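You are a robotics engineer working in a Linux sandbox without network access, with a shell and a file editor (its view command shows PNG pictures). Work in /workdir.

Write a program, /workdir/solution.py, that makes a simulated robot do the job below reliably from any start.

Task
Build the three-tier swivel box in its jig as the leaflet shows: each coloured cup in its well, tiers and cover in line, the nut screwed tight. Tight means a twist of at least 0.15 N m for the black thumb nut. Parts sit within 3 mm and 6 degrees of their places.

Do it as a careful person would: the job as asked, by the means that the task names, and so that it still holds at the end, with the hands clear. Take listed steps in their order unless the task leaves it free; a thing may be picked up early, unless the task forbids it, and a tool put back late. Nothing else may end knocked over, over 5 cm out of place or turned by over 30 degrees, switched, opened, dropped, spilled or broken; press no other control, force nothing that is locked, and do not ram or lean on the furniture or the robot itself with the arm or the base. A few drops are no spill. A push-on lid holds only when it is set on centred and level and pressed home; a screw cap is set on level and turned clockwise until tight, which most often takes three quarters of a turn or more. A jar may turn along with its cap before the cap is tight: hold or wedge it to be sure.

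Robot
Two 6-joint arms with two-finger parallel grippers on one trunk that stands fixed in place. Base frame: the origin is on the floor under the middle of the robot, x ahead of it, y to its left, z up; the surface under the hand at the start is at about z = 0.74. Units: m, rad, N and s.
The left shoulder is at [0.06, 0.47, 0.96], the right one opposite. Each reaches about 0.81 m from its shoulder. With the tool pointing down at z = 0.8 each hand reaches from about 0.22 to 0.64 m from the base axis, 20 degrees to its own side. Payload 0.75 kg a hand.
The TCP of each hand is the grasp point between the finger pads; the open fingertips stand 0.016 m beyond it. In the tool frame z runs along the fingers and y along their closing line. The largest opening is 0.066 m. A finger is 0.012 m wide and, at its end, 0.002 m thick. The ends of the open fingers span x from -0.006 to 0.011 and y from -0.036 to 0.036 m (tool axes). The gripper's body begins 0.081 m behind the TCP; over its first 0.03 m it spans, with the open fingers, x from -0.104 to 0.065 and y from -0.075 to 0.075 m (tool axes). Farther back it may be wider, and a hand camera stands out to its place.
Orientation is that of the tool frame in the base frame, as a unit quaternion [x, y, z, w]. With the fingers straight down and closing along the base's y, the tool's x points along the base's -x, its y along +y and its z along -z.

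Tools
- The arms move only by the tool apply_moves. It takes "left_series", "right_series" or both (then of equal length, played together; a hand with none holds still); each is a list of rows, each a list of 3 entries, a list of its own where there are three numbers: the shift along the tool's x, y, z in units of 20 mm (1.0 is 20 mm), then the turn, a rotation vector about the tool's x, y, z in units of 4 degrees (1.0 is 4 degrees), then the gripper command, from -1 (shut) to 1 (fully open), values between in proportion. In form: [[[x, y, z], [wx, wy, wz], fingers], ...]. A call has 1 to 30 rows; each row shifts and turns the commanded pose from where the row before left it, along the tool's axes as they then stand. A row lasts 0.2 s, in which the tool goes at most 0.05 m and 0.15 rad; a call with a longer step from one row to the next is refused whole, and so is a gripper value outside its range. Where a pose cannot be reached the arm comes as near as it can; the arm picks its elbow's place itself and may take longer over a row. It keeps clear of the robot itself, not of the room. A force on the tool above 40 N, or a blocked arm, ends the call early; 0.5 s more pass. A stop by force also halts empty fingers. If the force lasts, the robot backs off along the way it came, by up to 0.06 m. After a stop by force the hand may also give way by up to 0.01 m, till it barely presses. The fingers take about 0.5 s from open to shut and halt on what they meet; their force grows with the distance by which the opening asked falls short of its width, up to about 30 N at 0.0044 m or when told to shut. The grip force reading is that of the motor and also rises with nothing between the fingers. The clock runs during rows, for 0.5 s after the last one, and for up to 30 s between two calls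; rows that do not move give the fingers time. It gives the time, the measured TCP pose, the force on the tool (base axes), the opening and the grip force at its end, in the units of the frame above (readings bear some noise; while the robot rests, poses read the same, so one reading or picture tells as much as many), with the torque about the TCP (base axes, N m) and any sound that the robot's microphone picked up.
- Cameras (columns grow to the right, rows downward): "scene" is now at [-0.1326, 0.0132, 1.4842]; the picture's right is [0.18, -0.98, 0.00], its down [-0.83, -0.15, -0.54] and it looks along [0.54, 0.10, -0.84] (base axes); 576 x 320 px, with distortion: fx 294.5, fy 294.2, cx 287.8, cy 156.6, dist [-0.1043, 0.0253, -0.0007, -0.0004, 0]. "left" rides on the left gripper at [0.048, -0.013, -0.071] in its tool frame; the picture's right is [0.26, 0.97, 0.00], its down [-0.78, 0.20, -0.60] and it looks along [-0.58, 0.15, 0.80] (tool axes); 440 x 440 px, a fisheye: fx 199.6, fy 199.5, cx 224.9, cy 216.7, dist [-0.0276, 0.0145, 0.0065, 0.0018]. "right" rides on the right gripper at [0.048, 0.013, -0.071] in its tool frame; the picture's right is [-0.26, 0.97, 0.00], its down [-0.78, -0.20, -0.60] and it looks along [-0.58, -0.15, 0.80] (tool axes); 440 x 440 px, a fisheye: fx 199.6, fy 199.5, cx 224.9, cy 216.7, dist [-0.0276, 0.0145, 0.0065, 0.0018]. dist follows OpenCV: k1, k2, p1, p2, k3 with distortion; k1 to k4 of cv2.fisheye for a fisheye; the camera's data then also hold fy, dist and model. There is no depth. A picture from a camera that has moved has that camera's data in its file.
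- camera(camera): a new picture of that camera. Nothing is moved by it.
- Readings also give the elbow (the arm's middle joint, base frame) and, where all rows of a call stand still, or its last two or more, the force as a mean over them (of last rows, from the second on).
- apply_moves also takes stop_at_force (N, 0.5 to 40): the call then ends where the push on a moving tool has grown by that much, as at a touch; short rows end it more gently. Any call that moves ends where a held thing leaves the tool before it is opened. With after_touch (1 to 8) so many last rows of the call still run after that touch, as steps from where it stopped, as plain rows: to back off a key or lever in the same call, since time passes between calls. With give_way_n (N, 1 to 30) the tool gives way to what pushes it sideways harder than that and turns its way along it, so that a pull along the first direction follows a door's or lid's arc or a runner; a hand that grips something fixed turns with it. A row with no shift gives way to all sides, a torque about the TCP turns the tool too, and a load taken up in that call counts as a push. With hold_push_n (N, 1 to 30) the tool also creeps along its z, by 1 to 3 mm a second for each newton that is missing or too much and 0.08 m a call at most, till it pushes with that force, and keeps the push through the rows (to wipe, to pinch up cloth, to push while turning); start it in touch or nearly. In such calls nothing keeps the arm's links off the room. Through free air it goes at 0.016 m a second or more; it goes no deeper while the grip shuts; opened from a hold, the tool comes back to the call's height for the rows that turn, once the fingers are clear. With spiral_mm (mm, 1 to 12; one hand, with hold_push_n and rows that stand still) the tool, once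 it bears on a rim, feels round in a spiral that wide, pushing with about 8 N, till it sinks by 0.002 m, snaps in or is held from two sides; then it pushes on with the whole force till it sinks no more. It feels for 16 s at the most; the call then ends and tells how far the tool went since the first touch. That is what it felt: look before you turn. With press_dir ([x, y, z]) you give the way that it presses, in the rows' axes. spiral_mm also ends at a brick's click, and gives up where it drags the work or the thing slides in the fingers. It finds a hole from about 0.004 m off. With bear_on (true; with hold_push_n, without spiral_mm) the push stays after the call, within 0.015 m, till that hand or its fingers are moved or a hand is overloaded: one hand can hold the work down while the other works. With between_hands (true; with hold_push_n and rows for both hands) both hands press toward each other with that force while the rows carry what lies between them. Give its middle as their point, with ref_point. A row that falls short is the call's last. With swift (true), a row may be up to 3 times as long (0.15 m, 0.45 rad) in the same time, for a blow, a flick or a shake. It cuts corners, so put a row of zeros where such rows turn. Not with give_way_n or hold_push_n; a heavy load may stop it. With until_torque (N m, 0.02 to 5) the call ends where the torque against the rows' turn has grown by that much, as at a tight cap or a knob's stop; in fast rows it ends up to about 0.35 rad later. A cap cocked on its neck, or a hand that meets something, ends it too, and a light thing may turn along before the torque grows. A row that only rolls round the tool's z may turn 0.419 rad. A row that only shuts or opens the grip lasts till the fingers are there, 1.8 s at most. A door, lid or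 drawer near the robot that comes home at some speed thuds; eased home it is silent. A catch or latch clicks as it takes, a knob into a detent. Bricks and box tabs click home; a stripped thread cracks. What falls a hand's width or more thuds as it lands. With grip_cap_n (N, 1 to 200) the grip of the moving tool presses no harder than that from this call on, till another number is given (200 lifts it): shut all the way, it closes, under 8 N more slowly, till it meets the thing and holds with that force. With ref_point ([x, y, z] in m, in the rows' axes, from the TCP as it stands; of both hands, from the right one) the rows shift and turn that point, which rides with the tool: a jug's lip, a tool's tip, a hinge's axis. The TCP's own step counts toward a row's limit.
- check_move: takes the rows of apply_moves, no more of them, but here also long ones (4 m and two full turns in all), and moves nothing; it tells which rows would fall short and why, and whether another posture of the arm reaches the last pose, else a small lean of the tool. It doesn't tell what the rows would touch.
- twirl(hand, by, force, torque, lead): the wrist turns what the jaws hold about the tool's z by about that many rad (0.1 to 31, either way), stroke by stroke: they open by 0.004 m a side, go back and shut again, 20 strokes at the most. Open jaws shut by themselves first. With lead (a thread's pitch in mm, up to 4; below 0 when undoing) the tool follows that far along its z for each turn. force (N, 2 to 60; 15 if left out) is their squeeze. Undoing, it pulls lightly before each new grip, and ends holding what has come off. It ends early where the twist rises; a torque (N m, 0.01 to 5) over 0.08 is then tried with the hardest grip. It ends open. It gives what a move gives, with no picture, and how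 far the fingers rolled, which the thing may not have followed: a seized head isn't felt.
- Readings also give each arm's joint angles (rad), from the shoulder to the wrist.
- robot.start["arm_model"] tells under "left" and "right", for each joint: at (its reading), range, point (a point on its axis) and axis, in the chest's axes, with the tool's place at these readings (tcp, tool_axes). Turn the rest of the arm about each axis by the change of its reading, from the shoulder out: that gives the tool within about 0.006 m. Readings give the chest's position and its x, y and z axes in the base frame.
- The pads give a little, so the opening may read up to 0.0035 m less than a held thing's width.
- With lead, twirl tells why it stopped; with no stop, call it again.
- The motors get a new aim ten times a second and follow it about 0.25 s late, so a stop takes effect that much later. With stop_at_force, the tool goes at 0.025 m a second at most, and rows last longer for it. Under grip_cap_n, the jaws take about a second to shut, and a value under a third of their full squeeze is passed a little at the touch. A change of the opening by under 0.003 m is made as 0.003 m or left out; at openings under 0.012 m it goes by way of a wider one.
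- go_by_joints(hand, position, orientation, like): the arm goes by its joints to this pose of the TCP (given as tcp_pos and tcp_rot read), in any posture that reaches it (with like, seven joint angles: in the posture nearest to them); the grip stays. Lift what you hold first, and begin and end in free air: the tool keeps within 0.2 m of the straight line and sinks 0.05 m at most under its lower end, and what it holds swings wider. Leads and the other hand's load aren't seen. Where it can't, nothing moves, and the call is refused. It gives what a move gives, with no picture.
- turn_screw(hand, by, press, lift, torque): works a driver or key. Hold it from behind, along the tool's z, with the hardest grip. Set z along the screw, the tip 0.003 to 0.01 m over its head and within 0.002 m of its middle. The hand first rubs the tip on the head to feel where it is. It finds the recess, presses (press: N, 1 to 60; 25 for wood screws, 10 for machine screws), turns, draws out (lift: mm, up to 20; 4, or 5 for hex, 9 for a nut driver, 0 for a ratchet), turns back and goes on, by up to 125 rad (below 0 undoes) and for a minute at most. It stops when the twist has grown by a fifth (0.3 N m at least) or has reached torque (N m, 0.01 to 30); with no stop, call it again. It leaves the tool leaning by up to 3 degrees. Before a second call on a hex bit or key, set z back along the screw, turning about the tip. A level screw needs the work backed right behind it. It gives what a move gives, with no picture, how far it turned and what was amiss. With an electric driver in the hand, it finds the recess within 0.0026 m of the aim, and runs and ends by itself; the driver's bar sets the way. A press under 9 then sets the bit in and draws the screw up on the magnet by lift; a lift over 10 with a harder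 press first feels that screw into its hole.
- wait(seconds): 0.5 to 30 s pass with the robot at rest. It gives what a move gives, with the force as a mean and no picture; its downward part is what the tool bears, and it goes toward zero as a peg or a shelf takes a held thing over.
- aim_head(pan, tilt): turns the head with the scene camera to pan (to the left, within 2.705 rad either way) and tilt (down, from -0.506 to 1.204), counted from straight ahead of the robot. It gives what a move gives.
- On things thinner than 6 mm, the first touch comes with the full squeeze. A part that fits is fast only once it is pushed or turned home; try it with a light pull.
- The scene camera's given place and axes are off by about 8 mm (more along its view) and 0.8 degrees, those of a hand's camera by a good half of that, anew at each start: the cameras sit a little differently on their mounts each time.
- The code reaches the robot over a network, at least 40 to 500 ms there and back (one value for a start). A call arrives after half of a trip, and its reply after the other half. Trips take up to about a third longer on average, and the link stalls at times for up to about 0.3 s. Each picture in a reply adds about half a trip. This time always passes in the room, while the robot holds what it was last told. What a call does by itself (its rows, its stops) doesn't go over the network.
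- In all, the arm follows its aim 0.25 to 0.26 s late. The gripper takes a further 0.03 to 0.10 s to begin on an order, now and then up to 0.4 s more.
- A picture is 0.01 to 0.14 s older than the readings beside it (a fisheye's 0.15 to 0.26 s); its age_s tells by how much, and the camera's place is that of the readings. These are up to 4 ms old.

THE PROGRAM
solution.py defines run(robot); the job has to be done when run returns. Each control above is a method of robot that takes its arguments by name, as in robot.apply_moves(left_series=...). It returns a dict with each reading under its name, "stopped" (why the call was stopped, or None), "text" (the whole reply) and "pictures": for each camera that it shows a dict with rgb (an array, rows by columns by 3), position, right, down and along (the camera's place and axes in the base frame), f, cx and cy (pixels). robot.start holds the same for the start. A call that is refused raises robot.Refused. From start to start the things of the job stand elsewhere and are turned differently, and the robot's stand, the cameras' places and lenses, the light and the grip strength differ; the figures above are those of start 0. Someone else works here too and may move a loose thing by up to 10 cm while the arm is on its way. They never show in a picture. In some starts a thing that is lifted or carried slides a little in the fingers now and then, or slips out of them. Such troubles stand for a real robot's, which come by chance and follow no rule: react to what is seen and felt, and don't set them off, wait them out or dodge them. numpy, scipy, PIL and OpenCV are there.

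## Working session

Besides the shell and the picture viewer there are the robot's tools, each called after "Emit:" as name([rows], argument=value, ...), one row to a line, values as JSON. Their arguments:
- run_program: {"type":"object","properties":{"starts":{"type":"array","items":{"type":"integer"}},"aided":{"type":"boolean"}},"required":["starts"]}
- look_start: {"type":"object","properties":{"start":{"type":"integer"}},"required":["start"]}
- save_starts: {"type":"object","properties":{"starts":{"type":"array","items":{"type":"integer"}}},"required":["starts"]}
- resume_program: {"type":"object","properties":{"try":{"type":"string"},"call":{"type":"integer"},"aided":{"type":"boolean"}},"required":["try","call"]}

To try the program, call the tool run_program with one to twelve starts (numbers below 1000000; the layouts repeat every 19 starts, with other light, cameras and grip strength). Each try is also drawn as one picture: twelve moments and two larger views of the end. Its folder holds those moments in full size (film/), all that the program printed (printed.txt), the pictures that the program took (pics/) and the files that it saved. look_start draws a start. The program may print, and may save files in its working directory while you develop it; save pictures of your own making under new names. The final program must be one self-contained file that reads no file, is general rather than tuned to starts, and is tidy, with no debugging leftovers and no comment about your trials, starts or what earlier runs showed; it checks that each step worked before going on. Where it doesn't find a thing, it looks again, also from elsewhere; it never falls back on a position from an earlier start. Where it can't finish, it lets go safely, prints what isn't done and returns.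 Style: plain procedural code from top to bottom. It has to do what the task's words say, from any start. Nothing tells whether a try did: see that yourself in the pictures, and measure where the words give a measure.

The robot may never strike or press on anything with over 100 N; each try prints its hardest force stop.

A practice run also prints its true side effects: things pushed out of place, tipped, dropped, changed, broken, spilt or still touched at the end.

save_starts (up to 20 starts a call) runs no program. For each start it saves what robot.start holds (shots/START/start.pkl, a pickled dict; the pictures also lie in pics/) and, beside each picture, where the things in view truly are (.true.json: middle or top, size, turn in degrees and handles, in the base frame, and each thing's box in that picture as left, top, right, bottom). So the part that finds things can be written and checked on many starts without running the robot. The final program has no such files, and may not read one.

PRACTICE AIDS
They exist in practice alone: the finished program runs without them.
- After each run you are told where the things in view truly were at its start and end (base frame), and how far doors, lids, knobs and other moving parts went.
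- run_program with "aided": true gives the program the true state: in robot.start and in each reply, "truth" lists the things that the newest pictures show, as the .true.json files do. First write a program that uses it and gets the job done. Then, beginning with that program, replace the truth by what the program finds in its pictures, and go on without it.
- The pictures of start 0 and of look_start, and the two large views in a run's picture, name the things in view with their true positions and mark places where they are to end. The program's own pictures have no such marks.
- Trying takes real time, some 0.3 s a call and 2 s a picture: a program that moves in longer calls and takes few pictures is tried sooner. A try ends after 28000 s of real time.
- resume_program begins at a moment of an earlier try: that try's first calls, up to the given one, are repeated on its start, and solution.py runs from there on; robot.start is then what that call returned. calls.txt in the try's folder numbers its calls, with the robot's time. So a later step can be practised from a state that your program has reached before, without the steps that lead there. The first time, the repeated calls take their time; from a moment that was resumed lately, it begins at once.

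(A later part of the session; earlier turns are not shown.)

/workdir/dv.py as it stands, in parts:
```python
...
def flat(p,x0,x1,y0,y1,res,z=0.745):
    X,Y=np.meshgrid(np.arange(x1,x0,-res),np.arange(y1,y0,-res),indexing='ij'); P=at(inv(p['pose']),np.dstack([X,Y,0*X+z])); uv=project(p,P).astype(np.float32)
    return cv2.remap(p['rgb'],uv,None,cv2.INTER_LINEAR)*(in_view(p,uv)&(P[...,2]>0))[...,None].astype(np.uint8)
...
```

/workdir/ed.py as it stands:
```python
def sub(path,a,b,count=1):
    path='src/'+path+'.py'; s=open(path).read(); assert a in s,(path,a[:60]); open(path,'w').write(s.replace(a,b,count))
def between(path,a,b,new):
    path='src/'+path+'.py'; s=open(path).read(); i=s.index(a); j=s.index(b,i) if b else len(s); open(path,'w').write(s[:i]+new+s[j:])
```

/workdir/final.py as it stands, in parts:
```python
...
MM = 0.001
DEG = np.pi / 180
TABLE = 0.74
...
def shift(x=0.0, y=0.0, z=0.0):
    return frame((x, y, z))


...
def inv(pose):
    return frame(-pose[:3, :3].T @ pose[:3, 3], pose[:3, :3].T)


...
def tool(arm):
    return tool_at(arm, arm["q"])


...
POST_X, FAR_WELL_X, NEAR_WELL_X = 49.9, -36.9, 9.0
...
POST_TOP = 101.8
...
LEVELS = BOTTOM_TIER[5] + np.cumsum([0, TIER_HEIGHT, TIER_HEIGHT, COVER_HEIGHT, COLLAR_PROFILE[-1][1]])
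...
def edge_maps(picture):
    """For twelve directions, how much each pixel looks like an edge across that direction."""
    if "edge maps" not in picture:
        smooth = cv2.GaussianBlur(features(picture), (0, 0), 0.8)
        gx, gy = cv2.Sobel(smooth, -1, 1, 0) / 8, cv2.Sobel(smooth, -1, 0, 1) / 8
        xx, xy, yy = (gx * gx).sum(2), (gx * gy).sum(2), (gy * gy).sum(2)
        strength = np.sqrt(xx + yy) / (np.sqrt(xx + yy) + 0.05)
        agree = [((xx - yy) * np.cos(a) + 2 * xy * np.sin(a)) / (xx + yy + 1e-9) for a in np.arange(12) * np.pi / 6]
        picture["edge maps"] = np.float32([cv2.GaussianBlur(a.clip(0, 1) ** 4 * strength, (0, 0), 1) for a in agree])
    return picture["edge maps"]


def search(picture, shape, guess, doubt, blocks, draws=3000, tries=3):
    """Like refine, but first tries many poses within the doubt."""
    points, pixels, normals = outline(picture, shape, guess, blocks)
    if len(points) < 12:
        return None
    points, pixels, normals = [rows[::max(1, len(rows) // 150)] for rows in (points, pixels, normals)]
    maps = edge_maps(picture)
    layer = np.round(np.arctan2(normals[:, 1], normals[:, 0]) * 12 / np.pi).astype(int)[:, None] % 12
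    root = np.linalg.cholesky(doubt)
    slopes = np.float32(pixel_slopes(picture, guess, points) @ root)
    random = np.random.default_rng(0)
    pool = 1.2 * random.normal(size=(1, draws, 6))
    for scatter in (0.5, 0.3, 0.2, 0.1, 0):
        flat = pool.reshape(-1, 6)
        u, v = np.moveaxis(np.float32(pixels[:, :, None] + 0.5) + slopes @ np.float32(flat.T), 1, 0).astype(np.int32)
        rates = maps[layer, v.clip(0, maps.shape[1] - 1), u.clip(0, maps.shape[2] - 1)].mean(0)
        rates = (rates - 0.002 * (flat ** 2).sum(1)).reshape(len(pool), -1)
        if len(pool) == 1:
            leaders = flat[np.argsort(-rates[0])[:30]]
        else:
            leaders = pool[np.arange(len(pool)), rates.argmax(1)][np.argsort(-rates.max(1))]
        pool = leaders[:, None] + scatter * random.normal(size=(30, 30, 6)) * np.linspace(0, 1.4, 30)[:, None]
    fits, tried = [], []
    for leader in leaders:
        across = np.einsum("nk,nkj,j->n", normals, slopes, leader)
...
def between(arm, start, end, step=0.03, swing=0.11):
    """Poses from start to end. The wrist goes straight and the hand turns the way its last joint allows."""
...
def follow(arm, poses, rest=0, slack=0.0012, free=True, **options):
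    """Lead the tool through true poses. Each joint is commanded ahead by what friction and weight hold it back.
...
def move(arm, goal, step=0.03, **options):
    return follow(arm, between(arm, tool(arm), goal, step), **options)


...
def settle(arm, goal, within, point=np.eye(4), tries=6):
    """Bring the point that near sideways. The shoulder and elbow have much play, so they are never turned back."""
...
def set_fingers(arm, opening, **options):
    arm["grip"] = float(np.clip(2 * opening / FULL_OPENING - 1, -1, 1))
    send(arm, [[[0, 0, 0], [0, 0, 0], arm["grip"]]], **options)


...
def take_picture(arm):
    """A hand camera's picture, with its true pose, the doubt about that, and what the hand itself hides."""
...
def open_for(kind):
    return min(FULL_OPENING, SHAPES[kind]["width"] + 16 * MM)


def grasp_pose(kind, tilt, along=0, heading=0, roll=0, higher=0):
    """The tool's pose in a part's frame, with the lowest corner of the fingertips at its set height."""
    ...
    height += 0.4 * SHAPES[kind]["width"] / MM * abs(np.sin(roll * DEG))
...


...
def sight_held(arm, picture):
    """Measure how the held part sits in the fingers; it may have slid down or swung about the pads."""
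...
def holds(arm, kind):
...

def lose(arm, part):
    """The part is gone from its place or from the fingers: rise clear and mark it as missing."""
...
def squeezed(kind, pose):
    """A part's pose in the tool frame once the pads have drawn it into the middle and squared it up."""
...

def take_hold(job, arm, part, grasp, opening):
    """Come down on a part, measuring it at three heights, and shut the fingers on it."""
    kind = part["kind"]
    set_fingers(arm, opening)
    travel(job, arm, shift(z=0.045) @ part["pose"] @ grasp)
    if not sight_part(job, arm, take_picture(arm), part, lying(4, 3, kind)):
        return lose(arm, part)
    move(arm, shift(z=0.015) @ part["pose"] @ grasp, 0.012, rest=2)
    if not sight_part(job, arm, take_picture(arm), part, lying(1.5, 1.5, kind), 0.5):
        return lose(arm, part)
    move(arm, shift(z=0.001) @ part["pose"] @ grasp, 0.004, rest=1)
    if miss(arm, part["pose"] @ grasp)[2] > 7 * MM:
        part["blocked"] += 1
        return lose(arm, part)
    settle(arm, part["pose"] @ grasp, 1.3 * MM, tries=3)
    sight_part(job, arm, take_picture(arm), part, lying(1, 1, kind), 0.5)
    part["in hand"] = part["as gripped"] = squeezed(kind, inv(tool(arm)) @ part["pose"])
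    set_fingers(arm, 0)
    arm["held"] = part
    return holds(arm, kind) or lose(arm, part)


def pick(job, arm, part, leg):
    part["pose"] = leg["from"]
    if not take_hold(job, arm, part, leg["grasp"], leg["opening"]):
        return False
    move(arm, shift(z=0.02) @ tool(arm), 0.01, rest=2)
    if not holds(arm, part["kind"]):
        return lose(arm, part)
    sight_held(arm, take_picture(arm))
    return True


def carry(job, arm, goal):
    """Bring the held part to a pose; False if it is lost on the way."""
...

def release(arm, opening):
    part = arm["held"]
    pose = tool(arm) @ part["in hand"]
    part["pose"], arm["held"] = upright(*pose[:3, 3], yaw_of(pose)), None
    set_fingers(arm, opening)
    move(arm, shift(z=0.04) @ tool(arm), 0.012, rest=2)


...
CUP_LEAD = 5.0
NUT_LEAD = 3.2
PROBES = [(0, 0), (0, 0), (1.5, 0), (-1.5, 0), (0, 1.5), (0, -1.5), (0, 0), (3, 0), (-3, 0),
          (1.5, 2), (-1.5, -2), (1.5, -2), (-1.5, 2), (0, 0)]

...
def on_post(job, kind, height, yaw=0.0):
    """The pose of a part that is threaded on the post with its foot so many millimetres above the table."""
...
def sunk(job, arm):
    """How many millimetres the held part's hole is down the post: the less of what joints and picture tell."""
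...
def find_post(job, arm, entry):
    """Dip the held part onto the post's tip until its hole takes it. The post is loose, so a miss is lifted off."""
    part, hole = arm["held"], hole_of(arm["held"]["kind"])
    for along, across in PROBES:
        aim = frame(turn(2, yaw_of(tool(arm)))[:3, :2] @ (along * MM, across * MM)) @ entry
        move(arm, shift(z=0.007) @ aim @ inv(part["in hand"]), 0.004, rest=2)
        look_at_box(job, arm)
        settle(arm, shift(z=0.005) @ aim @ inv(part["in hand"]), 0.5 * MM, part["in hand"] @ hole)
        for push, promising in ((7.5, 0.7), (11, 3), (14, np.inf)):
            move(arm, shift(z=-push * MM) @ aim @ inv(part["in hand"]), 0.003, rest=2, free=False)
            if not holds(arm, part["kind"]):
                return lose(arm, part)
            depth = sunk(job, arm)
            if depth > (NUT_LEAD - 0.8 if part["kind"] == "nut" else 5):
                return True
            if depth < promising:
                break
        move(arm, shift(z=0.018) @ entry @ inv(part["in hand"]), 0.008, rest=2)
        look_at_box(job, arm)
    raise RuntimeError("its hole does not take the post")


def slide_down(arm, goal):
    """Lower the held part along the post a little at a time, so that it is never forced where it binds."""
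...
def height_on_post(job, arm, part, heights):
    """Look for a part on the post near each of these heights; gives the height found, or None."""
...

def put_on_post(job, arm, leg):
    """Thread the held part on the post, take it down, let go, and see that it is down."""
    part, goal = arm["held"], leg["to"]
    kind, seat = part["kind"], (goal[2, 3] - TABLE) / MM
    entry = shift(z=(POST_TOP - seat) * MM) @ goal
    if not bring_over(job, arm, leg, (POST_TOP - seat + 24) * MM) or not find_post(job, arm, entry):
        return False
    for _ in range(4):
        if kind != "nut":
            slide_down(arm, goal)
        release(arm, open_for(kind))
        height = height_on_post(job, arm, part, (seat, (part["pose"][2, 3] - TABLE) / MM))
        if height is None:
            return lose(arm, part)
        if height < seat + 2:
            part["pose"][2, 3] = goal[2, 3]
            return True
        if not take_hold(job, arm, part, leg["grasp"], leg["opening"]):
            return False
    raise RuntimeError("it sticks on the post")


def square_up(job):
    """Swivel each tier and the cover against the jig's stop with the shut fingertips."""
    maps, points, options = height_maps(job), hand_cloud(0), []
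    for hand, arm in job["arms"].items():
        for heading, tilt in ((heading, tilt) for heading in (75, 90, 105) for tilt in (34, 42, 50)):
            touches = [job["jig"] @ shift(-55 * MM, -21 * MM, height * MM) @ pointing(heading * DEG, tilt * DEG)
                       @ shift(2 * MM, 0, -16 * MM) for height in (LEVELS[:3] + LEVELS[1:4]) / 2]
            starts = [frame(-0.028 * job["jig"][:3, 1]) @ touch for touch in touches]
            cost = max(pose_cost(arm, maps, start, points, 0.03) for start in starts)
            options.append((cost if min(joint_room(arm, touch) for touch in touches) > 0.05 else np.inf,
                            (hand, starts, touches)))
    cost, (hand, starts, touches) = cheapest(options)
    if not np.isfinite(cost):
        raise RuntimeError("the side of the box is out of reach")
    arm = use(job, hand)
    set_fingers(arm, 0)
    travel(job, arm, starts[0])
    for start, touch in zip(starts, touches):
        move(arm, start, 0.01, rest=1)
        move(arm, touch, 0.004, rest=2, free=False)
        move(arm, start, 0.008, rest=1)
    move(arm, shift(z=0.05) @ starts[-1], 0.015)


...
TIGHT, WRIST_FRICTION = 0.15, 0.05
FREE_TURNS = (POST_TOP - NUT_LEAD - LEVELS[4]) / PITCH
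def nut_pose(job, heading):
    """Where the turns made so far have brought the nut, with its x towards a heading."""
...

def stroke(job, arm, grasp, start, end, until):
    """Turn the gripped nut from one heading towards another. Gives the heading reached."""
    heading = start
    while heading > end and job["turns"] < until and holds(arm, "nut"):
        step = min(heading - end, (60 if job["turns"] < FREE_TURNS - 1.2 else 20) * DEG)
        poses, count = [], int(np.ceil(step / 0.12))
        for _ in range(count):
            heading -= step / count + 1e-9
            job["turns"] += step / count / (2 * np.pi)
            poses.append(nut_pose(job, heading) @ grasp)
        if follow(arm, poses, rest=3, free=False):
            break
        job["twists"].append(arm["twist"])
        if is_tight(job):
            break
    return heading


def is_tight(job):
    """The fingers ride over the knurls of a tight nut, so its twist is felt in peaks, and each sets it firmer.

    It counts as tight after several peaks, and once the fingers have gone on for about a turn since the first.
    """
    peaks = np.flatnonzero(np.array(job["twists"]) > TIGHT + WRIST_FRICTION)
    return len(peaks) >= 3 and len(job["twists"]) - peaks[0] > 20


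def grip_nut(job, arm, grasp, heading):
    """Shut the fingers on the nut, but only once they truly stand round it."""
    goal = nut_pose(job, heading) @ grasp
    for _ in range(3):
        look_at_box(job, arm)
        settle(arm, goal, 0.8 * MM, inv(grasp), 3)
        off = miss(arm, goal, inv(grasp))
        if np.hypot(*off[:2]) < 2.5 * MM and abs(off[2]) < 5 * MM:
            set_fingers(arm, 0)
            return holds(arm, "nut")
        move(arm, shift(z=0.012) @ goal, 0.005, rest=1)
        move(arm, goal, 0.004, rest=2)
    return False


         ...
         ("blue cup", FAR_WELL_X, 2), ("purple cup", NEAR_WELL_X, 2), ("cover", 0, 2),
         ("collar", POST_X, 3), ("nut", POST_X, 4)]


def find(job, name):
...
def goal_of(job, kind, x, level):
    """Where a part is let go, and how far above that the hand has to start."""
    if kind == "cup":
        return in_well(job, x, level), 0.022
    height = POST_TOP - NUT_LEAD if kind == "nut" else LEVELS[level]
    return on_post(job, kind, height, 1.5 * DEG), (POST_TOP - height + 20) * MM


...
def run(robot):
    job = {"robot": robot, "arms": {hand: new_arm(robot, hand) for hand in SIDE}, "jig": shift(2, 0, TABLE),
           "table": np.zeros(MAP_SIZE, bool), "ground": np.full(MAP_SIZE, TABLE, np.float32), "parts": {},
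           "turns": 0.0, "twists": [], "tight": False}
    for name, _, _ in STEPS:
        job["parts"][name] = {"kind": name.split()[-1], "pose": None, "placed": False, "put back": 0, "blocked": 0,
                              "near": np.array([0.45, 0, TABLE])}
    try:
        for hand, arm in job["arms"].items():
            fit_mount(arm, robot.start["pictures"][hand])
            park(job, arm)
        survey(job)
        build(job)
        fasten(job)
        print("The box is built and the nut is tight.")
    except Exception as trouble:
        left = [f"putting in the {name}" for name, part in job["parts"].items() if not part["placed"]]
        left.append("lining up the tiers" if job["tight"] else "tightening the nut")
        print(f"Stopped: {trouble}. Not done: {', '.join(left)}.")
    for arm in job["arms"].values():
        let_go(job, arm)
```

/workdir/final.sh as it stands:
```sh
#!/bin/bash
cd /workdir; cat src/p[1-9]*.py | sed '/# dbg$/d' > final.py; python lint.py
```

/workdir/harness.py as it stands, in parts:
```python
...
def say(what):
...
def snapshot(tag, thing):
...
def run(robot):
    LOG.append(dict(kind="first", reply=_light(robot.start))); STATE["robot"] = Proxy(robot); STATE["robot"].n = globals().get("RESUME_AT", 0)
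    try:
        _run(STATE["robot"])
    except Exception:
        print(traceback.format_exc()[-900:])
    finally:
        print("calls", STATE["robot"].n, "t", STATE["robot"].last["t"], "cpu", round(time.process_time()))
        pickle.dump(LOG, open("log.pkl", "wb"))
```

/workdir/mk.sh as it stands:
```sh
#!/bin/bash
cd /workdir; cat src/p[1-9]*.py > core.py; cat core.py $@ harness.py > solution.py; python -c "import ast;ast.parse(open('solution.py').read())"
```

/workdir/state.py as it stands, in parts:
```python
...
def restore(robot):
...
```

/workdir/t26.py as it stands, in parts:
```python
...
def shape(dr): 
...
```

View /workdir/v/a.png

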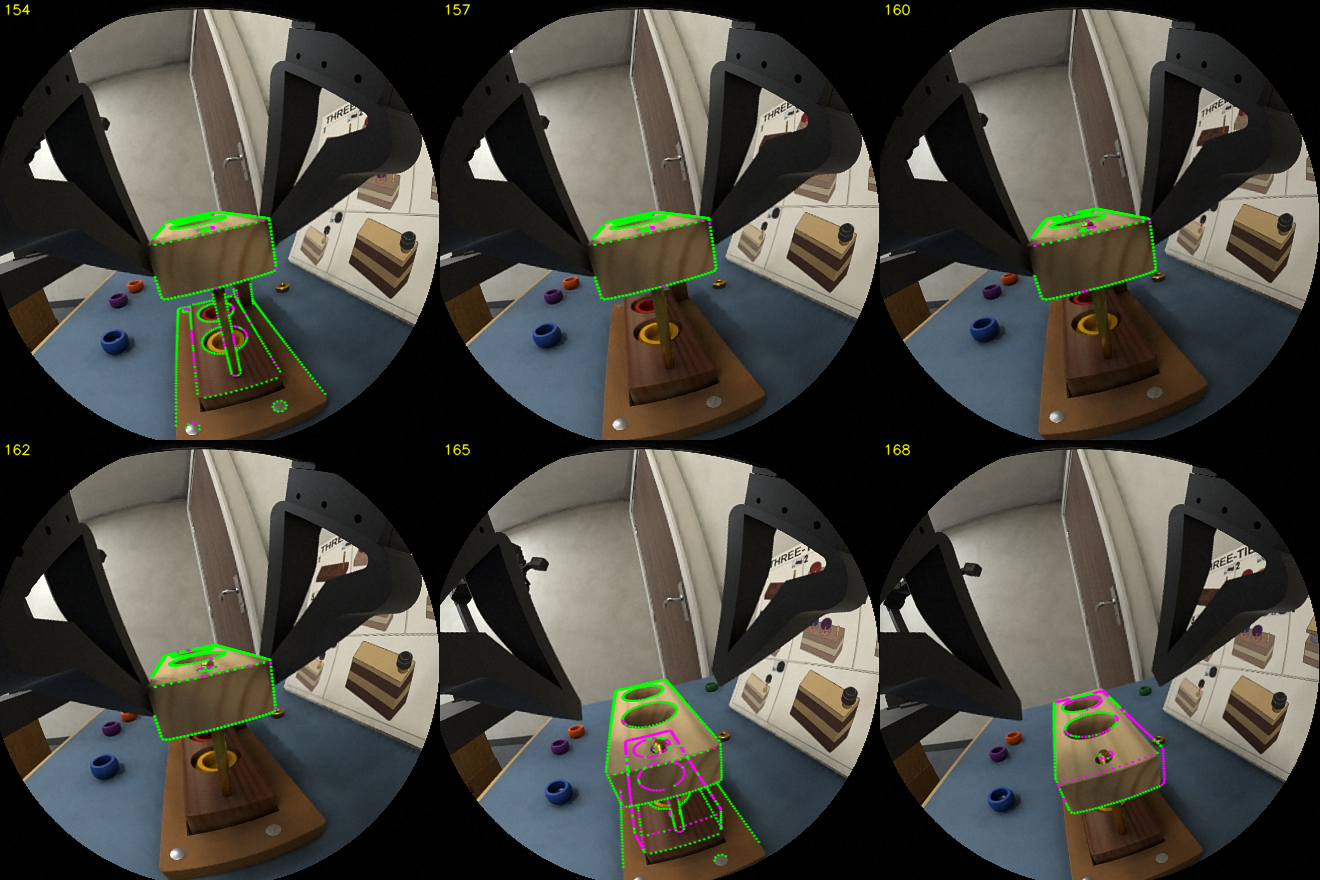

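```bash
cd /workdir; python - <<'E'
from ed import *
# hand
sub('p9a_hand','''def take_hold(job, arm, part, grasp, opening):
    """Come down on a part, measuring it at three heights, and shut the fingers on it."""
    kind = part["kind"]
    set_fingers(arm, opening)
''','''def shut_on(arm, part):
    """Shut the fingers on a part; False if they don't stop at its width."""
    part["in hand"] = part["as gripped"] = squeezed(part["kind"], inv(tool(arm)) @ part["pose"])
    set_fingers(arm, 0)
    arm["held"] = part
    return holds(arm, part["kind"])


def pick(job, arm, part, leg):
    """Come down on a part, measuring it at three heights, grip it and lift it; False if it is lost."""
    kind, grasp = part["kind"], leg["grasp"]
    part["pose"] = leg["from"]
    set_fingers(arm, leg["opening"])
''')
between('p9a_hand','''    part["in hand"] = part["as gripped"] = squeezed(kind''','''    sight_held(arm, take_picture(arm))
    return True


def carry''','''    if shut_on(arm, part):
        move(arm, shift(z=0.02) @ tool(arm), 0.01, rest=2)
    if not holds(arm, kind):
        return lose(arm, part)
''')
sub('p9a_hand','''def release(arm, opening):
''','''def release(arm, opening):
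    """Open the fingers and rise clear of the part."""
''')
# post
sub('p9b_box','''            if not holds(arm, part["kind"]):
                return lose(arm, part)
            depth = sunk(job, arm)
            if depth > (NUT_LEAD - 0.8 if part["kind"] == "nut" else 5):
                return True
''','''            depth = sunk(job, arm)
            if depth > (NUT_LEAD - 0.8 if part["kind"] == "nut" else 5) or not holds(arm, part["kind"]):
                return
''')
between('p9b_box','def put_on_post','def square_up','''def put_on_post(job, arm, leg):
    """Thread the held part on the post, take it down, let go, and see that it is down."""
    part, goal = arm["held"], leg["to"]
    kind, seat = part["kind"], (goal[2, 3] - TABLE) / MM
    if not bring_over(job, arm, leg, (POST_TOP - seat + 24) * MM):
        return False
    find_post(job, arm, shift(z=(POST_TOP - seat) * MM) @ goal)
    snapshot("entered", job)  # dbg
    for _ in range(5):
        if kind != "nut":
            slide_down(arm, goal)
        release(arm, open_for(kind))
        highest = max(seat, (part["pose"][2, 3] - TABLE) / MM)
        height = height_on_post(job, arm, part, np.arange(seat, highest + 5, 4))
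        if height is None:
            return lose(arm, part)
        if height < seat + 2:
            part["pose"][2, 3] = goal[2, 3]
            return True
        say("STUCK")  # dbg
        move(arm, part["pose"] @ leg["grasp"], 0.005, rest=2)
        settle(arm, part["pose"] @ leg["grasp"], MM, tries=3)
        shut_on(arm, part)
        sight_held(arm, take_picture(arm))
    raise RuntimeError(f"the {kind} sticks on the post")


''')
sub('p9b_box','raise RuntimeError("its hole does not take the post")','''raise RuntimeError(f"the hole of the {part['kind']} does not take the post")''')
sub('p9b_box','''NUT_LEAD = 3.2
''','''NUT_LEAD = 3.2
CLEAR_OF_STOP = 3.5 * DEG
''')
sub('p9d_task','on_post(job, kind, height, 1.5 * DEG)','on_post(job, kind, height, CLEAR_OF_STOP)')
sub('p9d_task','"jig": shift(2, 0, TABLE),','"jig": NOWHERE,')
sub('p9d_task','''("collar", POST_X, 3), ("nut", POST_X, 4)]
''','''("collar", POST_X, 3), ("nut", POST_X, 4)]
NOWHERE = shift(2, 0, TABLE)
''')
# nut
between('p9c_nut','def stroke','def grip_nut','''def stroke(job, arm, grasp, start, end, until):
    """Turn the gripped nut from one heading towards another. Gives the heading reached.

    The pads roll off a nut that stands still, so strokes are short near the end and stop at a high twist.
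    """
    heading = start
    while heading > end and job["turns"] < until and holds(arm, "nut"):
        step = min(heading - end, (60 if job["turns"] < FREE_TURNS - 1.2 else 15) * DEG)
        poses, count = [], int(np.ceil(step / 0.12))
        for _ in range(count):
            heading -= step / count + 1e-9
            job["turns"] += step / count / (2 * np.pi)
            poses.append(nut_pose(job, heading) @ grasp)
        if follow(arm, poses, rest=2, free=False):
            break
        job["twists"].append(arm["twist"] - WRIST_FRICTION)
        say("%.2f" % arm["twist"])  # dbg
        if job["twists"][-1] > TIGHT or (job["turns"] > FREE_TURNS + 0.15 and start - heading > 40 * DEG):
            break
    return heading


def is_tight(job):
    """The fingers ride over the knurls of a tight nut, so its twist is felt in peaks, and each sets it firmer."""
    peaks = np.flatnonzero(np.array(job["twists"]) > TIGHT)
    return len(peaks) >= 8 or (len(peaks) >= 2 and len(job["twists"]) - peaks[0] > 30)


''')
# memory
sub('p3_track','''def search(picture, shape, guess, doubt, blocks, draws=3000, tries=3):''','''def edge_rates(maps, layer, pixels, slopes, steps):
    """How well the pixels lie on edges once each of the steps has moved them."""
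    u, v = np.moveaxis(np.float32(pixels[:, :, None] + 0.5) + slopes @ np.float32(steps.T), 1, 0).astype(np.int32)
    return maps[layer, v.clip(0, maps.shape[1] - 1), u.clip(0, maps.shape[2] - 1)].mean(0)


def search(picture, shape, guess, doubt, blocks, draws=3000, tries=3):''')
sub('p3_track','''        u, v = np.moveaxis(np.float32(pixels[:, :, None] + 0.5) + slopes @ np.float32(flat.T), 1, 0).astype(np.int32)
        rates = maps[layer, v.clip(0, maps.shape[1] - 1), u.clip(0, maps.shape[2] - 1)].mean(0)
''','''        rates = np.concatenate([edge_rates(maps, layer, pixels, slopes, flat[first:first + 1000])
                                for first in range(0, len(flat), 1000)])
''')
sub('p3_track','''        picture["edge maps"] = np.float32([cv2.GaussianBlur(a.clip(0, 1) ** 4 * strength, (0, 0), 1) for a in agree])''','''        picture["edge maps"] = np.float16([cv2.GaussianBlur(a.clip(0, 1) ** 4 * strength, (0, 0), 1) for a in agree])''')
sub('p3_track','maps.shape[2] - 1)].mean(0)','maps.shape[2] - 1)].mean(0, np.float32)')
sub('p3_track','''        agree = [((xx - yy) * np.cos(a) + 2 * xy * np.sin(a)) / (xx + yy + 1e-9) for a in np.arange(12) * np.pi / 6]''','''        agree = (((xx - yy) * np.cos(a) + 2 * xy * np.sin(a)) / (xx + yy + 1e-9) for a in np.arange(12) * np.pi / 6)''')
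s=open('harness.py').read()
s=s.replace('''"cpu", round(time.process_time()))''','''"cpu", round(time.process_time()), "MB", __import__("resource").getrusage(0).ru_maxrss // 1024)''')
open('harness.py','w').write(s)
E
grep -n "take_hold" src/*.py; ./final.sh | head -5; sed -n '/^def pick/,/^def carry/p' final.py
cat > x3.py <<'E'


def run(robot):
    job = restore(robot)
    job["tight"] = False
    arm = job["arms"]["right"]; part = arm["held"]
    global bring_over, find_post
    bring_over = lambda *a: True
    find_post = lambda *a: None
    leg = {"to": on_post(job, "tier", LEVELS[0], 0), "grasp": grasp_pose("tier", 48, POST_X - 1, 180)}
    inner = slide_down
    calls = []
    def slide(arm, goal):
        calls.append(1)
        inner(arm, on_post(job, "tier", LEVELS[0], (-2 * DEG if len(calls) == 1 else CLEAR_OF_STOP)))
    globals()["slide_down"] = slide
    print(put_on_post(job, arm, leg), len(calls))
E
python resume.py 033_start1011 entered -1; ./mk.sh state.py x3.py
```

```text
unused set()
let_go shadow  unused  undefined {'trouble'}
run shadow  unused  undefined {'trouble'}
long [] lines 1934
no doc ['frame', 'shift', 'inv', 'wrap', 'yaw_of', 'lean_of', 'upright', 'apart', 'shoulder', 'tool', 'line', 'ring', 'rim', 'uprights', 'corners', 'lathe', 'jig_shape', 'slab_shape', 'in_view', 'given_pose', 'new_arm', 'go_by_joints', 'move', 'set_fingers', 'place_picture', 'cells', 'footprint', 'disc', 'unlike_table', 'colour_at', 'hand_cloud', 'part_cloud', 'lift_needed', 'open_for', 'cheapest', 'least', 'parking_pose', 'park', 'holds', 'hole_of', 'run']
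def picking(job, maps, ways, part):
    """The ways that pick the part up where it lies; each time the hand was blocked there, it keeps a wider margin."""
    maps = maps[:max(1, len(maps) - part["blocked"])]
    return reaching(job, maps, ways, "from", yaws_of(part["kind"], part["pose"], 5))


def ways_out(job, maps, part):
    """The best ways to pick a part up only to set it down elsewhere."""
    ways = picking(job, maps, ways_to_hold(part["kind"], "plain"), part)
    if least(ways) > 3:
        ways += picking(job, maps, ways_to_hold(part["kind"], "awkward"), part)
    return sorted(ways, key=lambda way: way["cost"])[:30]


def resting_places(job, maps, kind):
    """Clear places on the table where both hands reach well; each is a list of poses that come to the same."""
    radius, points = np.linalg.norm(SHAPES[kind]["body"][:, :2], axis=1).max(), part_cloud(kind)
    clear = cv2.distanceTransform(np.uint8((maps[-1] < TABLE + MM) & job["table"]), cv2.DIST_L2, 3) * CELL
    x, y = MAP_POINTS[..., 0], MAP_POINTS[..., 1]
    far = np.hypot(x - 0.06, np.abs(y) + 0.47) - 1.5 * np.minimum(clear - radius, 0.04) + 3 * (0.31 - x).clip(0)
    far[clear < min(radius + 0.02, 0.045)] = np.inf
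    for _ in range(10):
        if np.isfinite(far.min()):
            cell = np.unravel_index(far.argmin(), MAP_SIZE)
            far[np.hypot(x - x[cell], y - y[cell]) < 0.06] = np.inf
            poses = [upright(*MAP_POINTS[cell], yaw) for yaw in np.arange(0, 360, 30) * DEG]
            roomy = [pose for pose in poses if lift_needed(maps[0], at(pose, points)) < MM
                     and job["table"][tuple(cells(at(pose, points)).T)].all()]
            yield from [roomy] if SHAPES[kind]["round"] else [[pose] for pose in roomy]


def plan(job, part, goal, rise):
    """The next carry for a part: straight to its goal, or first to a spot from which that works better."""
    kind, maps = part["kind"], height_maps(job, part)
    finals = reaching(job, maps, ways_to_hold(kind, "final"), "to", yaws_of(kind, goal),
                      care=1 if kind == "cup" else 2, rise=rise, closer=8 * MM)
    legs = picking(job, maps, finals, part)
    cost = least(legs)
    if cost > 4 + least(finals):
        outs = ways_out(job, maps, part)
        for poses in resting_places(job, maps, kind):
            onward = 3 + least(reaching(job, maps, finals, "from", poses))
            firsts = reaching(job, maps, outs, "to", poses) if onward < cost - 0.3 else []
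            if onward + 0.5 * least(firsts) < cost:
                cost, legs = onward + 0.5 * least(firsts), firsts
    return legs[0] if legs else None


def plan_aside(job, part):
    """The carry that brings a part to a spot where it is in easy reach even beside the finished box, or None."""
    outs, later = ways_out(job, height_maps(job, part), part), height_maps(job, part, 3)
    legs = min((reaching(job, later, outs, "to", poses, 2) for poses in resting_places(job, later, part["kind"])),
               key=least, default=[])
    return legs[0] if legs else None


def plan_drag(job, part):
    """The hand, its pose with one open fingertip on a part, and the shift that draws the part into reach; or None."""
    kind, maps, later = part["kind"], height_maps(job, part), height_maps(job, part, 3)
    top, points = at(part["pose"], (0, 0, SHAPES[kind]["height"])), hand_cloud(FULL_OPENING)
    tips = np.vstack([FINGERTIP + (0, side * (FULL_OPENING / 2 + MM), 0) for side in (-1, 1)])
    touches, drags = [], []
    for hand, heading, roll, tilt in product(SIDE, range(0, 360, 10), range(-56, 57, 8), range(-48, 49, 8)):
        rotation = (turn(2, heading * DEG) @ turn(0, roll * DEG) @ pointing(0, tilt * DEG))[:3, :3]
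        touch = frame(top - min(tips @ rotation.T, key=lambda tip: tip[2]), rotation)
        touches.append((pose_cost(job["arms"][hand], maps, touch, points, 0.03), hand, touch))
    touches = sorted(touches, key=lambda touch: touch[0])[:20]
    for heading, length in product(np.arange(0, 360, 20) * DEG, (0.05, 0.09)):
        path = [shift(step * np.cos(heading), step * np.sin(heading)) for step in np.linspace(0, length, 7)[1:]]
        swept = np.vstack([at(step @ part["pose"], part_cloud(kind)) for step in path])
        if lift_needed(maps[-1], swept) > MM or job["table"][tuple(cells(swept).T)].mean() < 0.85:
            continue
        onward = reaching(job, later, ways_to_hold(kind, "plain"), "from", yaws_of(kind, path[-1] @ part["pose"]))
        for cost, hand, touch in touches:
            cost += max(pose_cost(job["arms"][hand], maps, step @ touch, points, 0.03) for step in path)
            drags.append((cost + least(onward) + 10 * length, (hand, touch, path[-1])))
    cost, drag = cheapest(drags)
    return drag if np.isfinite(cost) else None


def hemmed_in(job, part, level):
    """Whether a part gets much harder to pick up once the box has grown to this level."""
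    if part["pose"] is None or apart(part["pose"], job["jig"]) > 0.25:
        return False
    now, later = [least(picking(job, height_maps(job, part, height), ways_to_hold(part["kind"], "plain"), part))
                  for height in (0, level)]
    return later > min(now + 3, 9)


def raised(heights, points, path):
    """The path, lifted smoothly so that the points, which ride with the tool, clear everything."""
    levels = np.array([pose[2, 3] + max(0, lift_needed(heights, at(pose, points)) + 0.014) for pose in path])
    steps = np.abs(np.subtract.outer(np.arange(len(path)), np.arange(len(path))))
    levels = (levels - 0.006 * np.maximum(steps - 2, 0)).max(1)
    return [shift(z=level - pose[2, 3]) @ pose for level, pose in zip(levels, path)]


def bent(arm, pose, most):
    """The pose, turned further down where the wrist would otherwise be straight, which the arm can't follow."""
    q = joints_for(arm, pose)
    lack = 0.45 - 0.5 * (q[4] * np.sin(q[3])) ** 2 - q[4] * np.cos(q[3])
    pivot = frame(pose[:3, 3]) @ turn(2, q[0] * SIDE[arm["hand"]])
    return pivot @ turn(1, np.clip(lack, 0, most)) @ inv(pivot) @ pose


def route(job, arm, goal, step):
    """Poses that rise, go over at the least height that clears everything, and come straight down to the goal."""
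    heights, start, part = height_maps(job, arm["held"])[0], tool(arm), arm["held"]
    points = hand_cloud(arm["opening"])
    if part:
        points = np.vstack([points, at(part["in hand"], part_cloud(part["kind"]))])
    path = raised(heights, points, [start] + between(arm, start, shift(z=0.006) @ goal, 0.01, 0.06))
    path = [bent(arm, pose, 0.06 * min(index, len(path) - 1 - index)) for index, pose in enumerate(path)]
    path = raised(heights, points, path)
    marks = [start] + path[:-1:2] + [path[-1], goal]
    return [pose for a, b in zip(marks, marks[1:]) if np.abs(a - b).max() > MM
            for pose in between(arm, a, b, step, 0.13)]


def parking_pose(arm):
    return shift(0.25, -0.42 * SIDE[arm["hand"]], 1.05) @ pointing(0, 0)


def travel(job, arm, goal, step=0.025):
    """Go to a pose by a clear route. If the arm ends far off, it starts afresh from its parking pose."""
    arm["parked"] = False
    for _ in range(2):
        stopped = follow(arm, route(job, arm, goal, step), rest=2)
        if stopped or np.linalg.norm(miss(arm, goal)) < 0.04:
            return stopped
        go_by_joints(arm, joints_for(arm, parking_pose(arm)))
    raise RuntimeError(f"the {arm['hand']} arm does not get where it should")


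# ---------------------------------------------------------------- looking

def blocks_for(job, arm, picture, without=None):
    """What may hide things in this picture: the hand, the jig and the parts, but for one of them."""
    camera = inv(picture["pose"])
    blocks = picture["blocks"] + [(camera @ job["jig"], planes) for planes in JIG["solids"] if without is not JIG]
    for part in job["parts"].values():
        if part is not without and part["pose"] is not None:
            pose = picture["tool"] @ part["in hand"] if part is arm["held"] else part["pose"]
            blocks.append((camera @ pose, SHAPES[part["kind"]]["hull"]))
    return blocks


def fit_jig(job, arm, picture, doubt, draws=500):
    """The jig's fit to a picture, or None if that doesn't show enough of it."""
    doubt = doubt_at(picture, job["jig"]) + doubt
    fit = search(picture, JIG, inv(picture["pose"]) @ job["jig"], doubt, blocks_for(job, arm, picture, JIG), draws, 4)
    return fit if fit and fit["score"] > 0.6 and len(fit["points"]) > 50 else None


def sight_jig(job, arm, picture, draws=500):
    """Calibrate the arm further if the picture shows the jig."""
    fit = fit_jig(job, arm, picture, spread(0.4, 0.1), draws)
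    if fit:
        calibrate(arm, job["jig"], picture, fit)
    return fit is not None


def sight_held(arm, picture):
    """Measure how the held part sits in the fingers; it may have slid down or swung about the pads."""
    part, seat = arm["held"], inv(picture["pose"]) @ picture["tool"]
    pads, fits = inv(part["as gripped"]) @ frame(PAD), []
    swing = 1.5 if SHAPES[part["kind"]]["round"] else 9
    firm = spread((0.8, 0.4, 0.8), (0.6, 1, 0.6), pads)
    for doubt in (firm, firm + spread((0.8, 0, 0.8), (0, swing, 0), pads) + spread((0, 0, 5), 0)):
        fits.append(search(picture, SHAPES[part["kind"]], seat @ part["as gripped"], doubt, picture["blocks"]))
    if None in fits or max(fit["score"] for fit in fits) < 0.55:
        return False
    change = gap(fits[0]["pose"], fits[1]["pose"])
    rise = (inv(fits[0]["pose"]) @ fits[1]["pose"] @ pads - pads)[2, 3]
    slid = (evidence(fits[1]) > evidence(fits[0]) + 0.06 * fits[0]["size"] and (rise < 0 or swing > 2)
            and (np.linalg.norm(change[:3]) > 1.2 * MM or np.linalg.norm(change[3:]) > DEG))
    part["in hand"] = inv(seat) @ fits[int(slid)]["pose"]
    if slid:
        part["as gripped"] = part["in hand"]
    return True


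def notice(job, arm, picture):
    """Take note of the bare table and the loose parts in a picture; gives the names of those seen."""
    camera = inv(picture["pose"])
    blocks = picture["blocks"] + [(camera @ job["jig"], planes - [0, 0, 0, 2 * MM]) for planes in JIG["solids"]]
    blocks += [(camera @ part["pose"], SHAPES[part["kind"]]["hull"]) for part in job["parts"].values()
               if part["placed"] and part["kind"] != "cup"]
    view, shown = top_view(picture, 0, blocks)
    job["table"] |= shown & (cv2.blur(unlike_table(view, arm["table colour"]), (3, 3)) < 0.1)
    seen = []
    for name, (worth, pose) in spot_parts(picture, arm["table colour"], blocks).items():
        part = job["parts"][name]
        if not part["placed"] and (part["pose"] is None or worth > min(part["worth"], 0.5)):
            part.update(pose=pose, worth=worth)
            cv2.fillConvexPoly(job["table"].view(np.uint8), footprint(at(pose, SHAPES[part["kind"]]["body"])), 1)
            seen.append(name)
    return seen


def view_pose(arm, target, distance, swivel, tilt):
    """A pose within reach from which the hand camera has the target in sight, or None."""
    bearing = np.arctan2(*(target - shoulder(arm["hand"]))[1::-1])
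    for more in np.arange(0, 50, 5) * DEG:
        pose = frame(target) @ turn(2, bearing) @ turn(1, -more) @ pointing(swivel, tilt)
        pose = pose @ turn(1, -8 * DEG) @ shift(z=-distance) @ turn(1, 8 * DEG) @ frame(-arm["mount"][:3, 3])
        if joint_room(arm, pose) > 0.08 and joints_for(arm, pose)[2] > 0.7 and pose[2, 3] > TABLE + 0.135:
            return pose
    return None


def park(job, arm):
    travel(job, arm, parking_pose(arm), 0.04)
    arm["parked"] = True


def use(job, hand):
    """Get the other hand out of the way."""
    for other in job["arms"].values():
        if other["hand"] != hand and not other["parked"]:
            park(job, other)
    return job["arms"][hand]


def look_at(job, hand, target, distance, swivel, tilt):
    """Take a picture of a place from above; None if the hand can't get there."""
    arm = job["arms"][hand]
    pose = view_pose(arm, np.array(target), distance, swivel, tilt)
    if pose is None or lift_needed(height_maps(job)[0], at(pose, hand_cloud(FULL_OPENING))) > -0.01:
        return None
    use(job, hand)
    if arm["grip"] < 1:
        set_fingers(arm, FULL_OPENING)
    travel(job, arm, pose, 0.035)
    return take_picture(arm)


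def calibrate_arm(job, hand):
    """Look at the jig from several sides; gives the pictures, or nothing if the jig isn't borne out."""
    arm, pictures = job["arms"][hand], []
    for distance, swivel, tilt in ((0.28, 0, 0), (0.22, 70, 0), (0.2, 0, 35), (0.22, -70, 0), (0.25, 35, 20),
                                   (0.25, -35, 20), (0.3, 0, 20)):
        picture = look_at(job, hand, at(job["jig"], (0, 0, 0.03)), distance, swivel * DEG * SIDE[hand], tilt * DEG)
        if picture and sight_jig(job, arm, picture, 20000):
            pictures.append(picture)
        if len(pictures) == 4:
            return pictures
    return []


def sweep(job, hand, swivel):
    """Pictures of this hand's half of the table."""
    for x, y in ((-0.13, 0.1), (0.09, 0.1), (0.09, 0.3), (-0.13, 0.3)):
        target = job["jig"][:3, 3] + (x, -y * SIDE[hand], 0)
        bearing = np.arctan2(*(target - shoulder(hand))[1::-1])
        picture = look_at(job, hand, target, 0.27, swivel * SIDE[hand] - bearing, 15 * DEG * (x > 0))
        if picture:
            sight_jig(job, job["arms"][hand], picture)
            yield picture


def map_table(job):
    """Calibrate both arms on the jig and take stock of the table; False if the jig isn't where it is thought to be."""
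    pictures = {}
    for arm in job["arms"].values():
        arm.update(errors=np.zeros(15), sightings=[], doubt=arm["prior"])
    for hand in job["arms"]:
        pictures[hand] = calibrate_arm(job, hand)
        if not pictures[hand]:
            return False
        pictures[hand] += list(sweep(job, hand, 0))
    for hand, arm in job["arms"].items():
        for picture in pictures[hand]:
            place_picture(arm, picture)
        arm["table colour"] = table_colour(pictures[hand])
        while pictures[hand]:
            notice(job, arm, pictures[hand].pop())
    cv2.fillConvexPoly(job["table"].view(np.uint8), footprint(at(job["jig"], corners(BOARD))), 1)
    job["ground"] = ground_heights(job)
    return True


def survey(job):
    """Look for the jig with the head camera until the hand cameras bear it out."""
    robot = job["robot"]
    for pan, tilt in ((0, 0.9), (0.15, 1.0), (-0.15, 0.8)):
        robot.aim_head(pan=pan, tilt=tilt)
        robot.wait(seconds=0.5)
        scene = dict(robot.camera(camera="scene")["pictures"]["scene"])
        scene["pose"] = given_pose(scene)
        for _, pose in spot_jigs(scene)[:2]:
            job["jig"] = pose
            if map_table(job):
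                return
        for arm in job["arms"].values():
            park(job, arm)
    raise RuntimeError("the jig is nowhere to be seen")


def look_for(job, name, near):
    """Search for a part that isn't where it was: round about there first, then the whole table."""
    hands = sorted(job["arms"], key=lambda hand: np.linalg.norm(near - shoulder(hand)))
    for distance, swivel in ((0.24, 0), (0.24, 70), (0.24, -70)):
        picture = look_at(job, hands[0], (near[0], near[1], TABLE), distance, swivel * DEG, 0)
        if picture and name in notice(job, job["arms"][hands[0]], picture):
            return True
    for swivel in (0, 50 * DEG, -40 * DEG):
        for hand in hands:
            if any(name in notice(job, job["arms"][hand], picture) for picture in sweep(job, hand, swivel)):
                return True
    return False


# ---------------------------------------------------------------- picking up and putting down

def sight_part(job, arm, picture, part, doubt, threshold=0.6):
    """Measure a part that lies about where it is thought to; False if it isn't there."""
    score, pose = fit_part(picture, part["kind"], part["pose"], doubt, blocks_for(job, arm, picture, part))
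    if score > threshold:
        part["pose"] = pose
    return score > threshold


def holds(arm, kind):
    return -4.5 * MM < arm["opening"] - SHAPES[kind]["width"] < 4 * MM


def lose(arm, part):
    """The part is gone from its place or from the fingers: rise clear and mark it as missing."""
    part.update(pose=None, near=tool(arm)[:3, 3], placed=False)
    arm["held"] = None
    set_fingers(arm, open_for(part["kind"]))
    move(arm, shift(z=0.04) @ tool(arm), 0.015)
    return False


def squeezed(kind, pose):
    """A part's pose in the tool frame once the pads have drawn it into the middle and squared it up."""
    centre = frame(pose[:3, 3] if SHAPES[kind]["round"] else PAD)
    side = pose[:3, 1] * np.sign(pose[1, 1])
    if not SHAPES[kind]["round"]:
        pose = centre @ nudge(np.r_[0, 0, 0, np.cross(side, (0, 1, 0))]) @ inv(centre) @ pose
    return shift(y=-pose[1, 3]) @ pose


def shut_on(arm, part):
    """Shut the fingers on a part; False if they don't stop at its width."""
    part["in hand"] = part["as gripped"] = squeezed(part["kind"], inv(tool(arm)) @ part["pose"])
    set_fingers(arm, 0)
    arm["held"] = part
    return holds(arm, part["kind"])


def pick(job, arm, part, leg):
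    """Come down on a part, measuring it at three heights, grip it and lift it; False if it is lost."""
    kind, grasp = part["kind"], leg["grasp"]
    part["pose"] = leg["from"]
    set_fingers(arm, leg["opening"])
    travel(job, arm, shift(z=0.045) @ part["pose"] @ grasp)
    if not sight_part(job, arm, take_picture(arm), part, lying(4, 3, kind)):
        return lose(arm, part)
    move(arm, shift(z=0.015) @ part["pose"] @ grasp, 0.012, rest=2)
    if not sight_part(job, arm, take_picture(arm), part, lying(1.5, 1.5, kind), 0.5):
        return lose(arm, part)
    move(arm, shift(z=0.001) @ part["pose"] @ grasp, 0.004, rest=1)
    if miss(arm, part["pose"] @ grasp)[2] > 7 * MM:
        part["blocked"] += 1
        return lose(arm, part)
    settle(arm, part["pose"] @ grasp, 1.3 * MM, tries=3)
    sight_part(job, arm, take_picture(arm), part, lying(1, 1, kind), 0.5)
    if shut_on(arm, part):
        move(arm, shift(z=0.02) @ tool(arm), 0.01, rest=2)
    if not holds(arm, kind):
        return lose(arm, part)
    sight_held(arm, take_picture(arm))
    return True


def carry(job, arm, goal):
resume at 154
```

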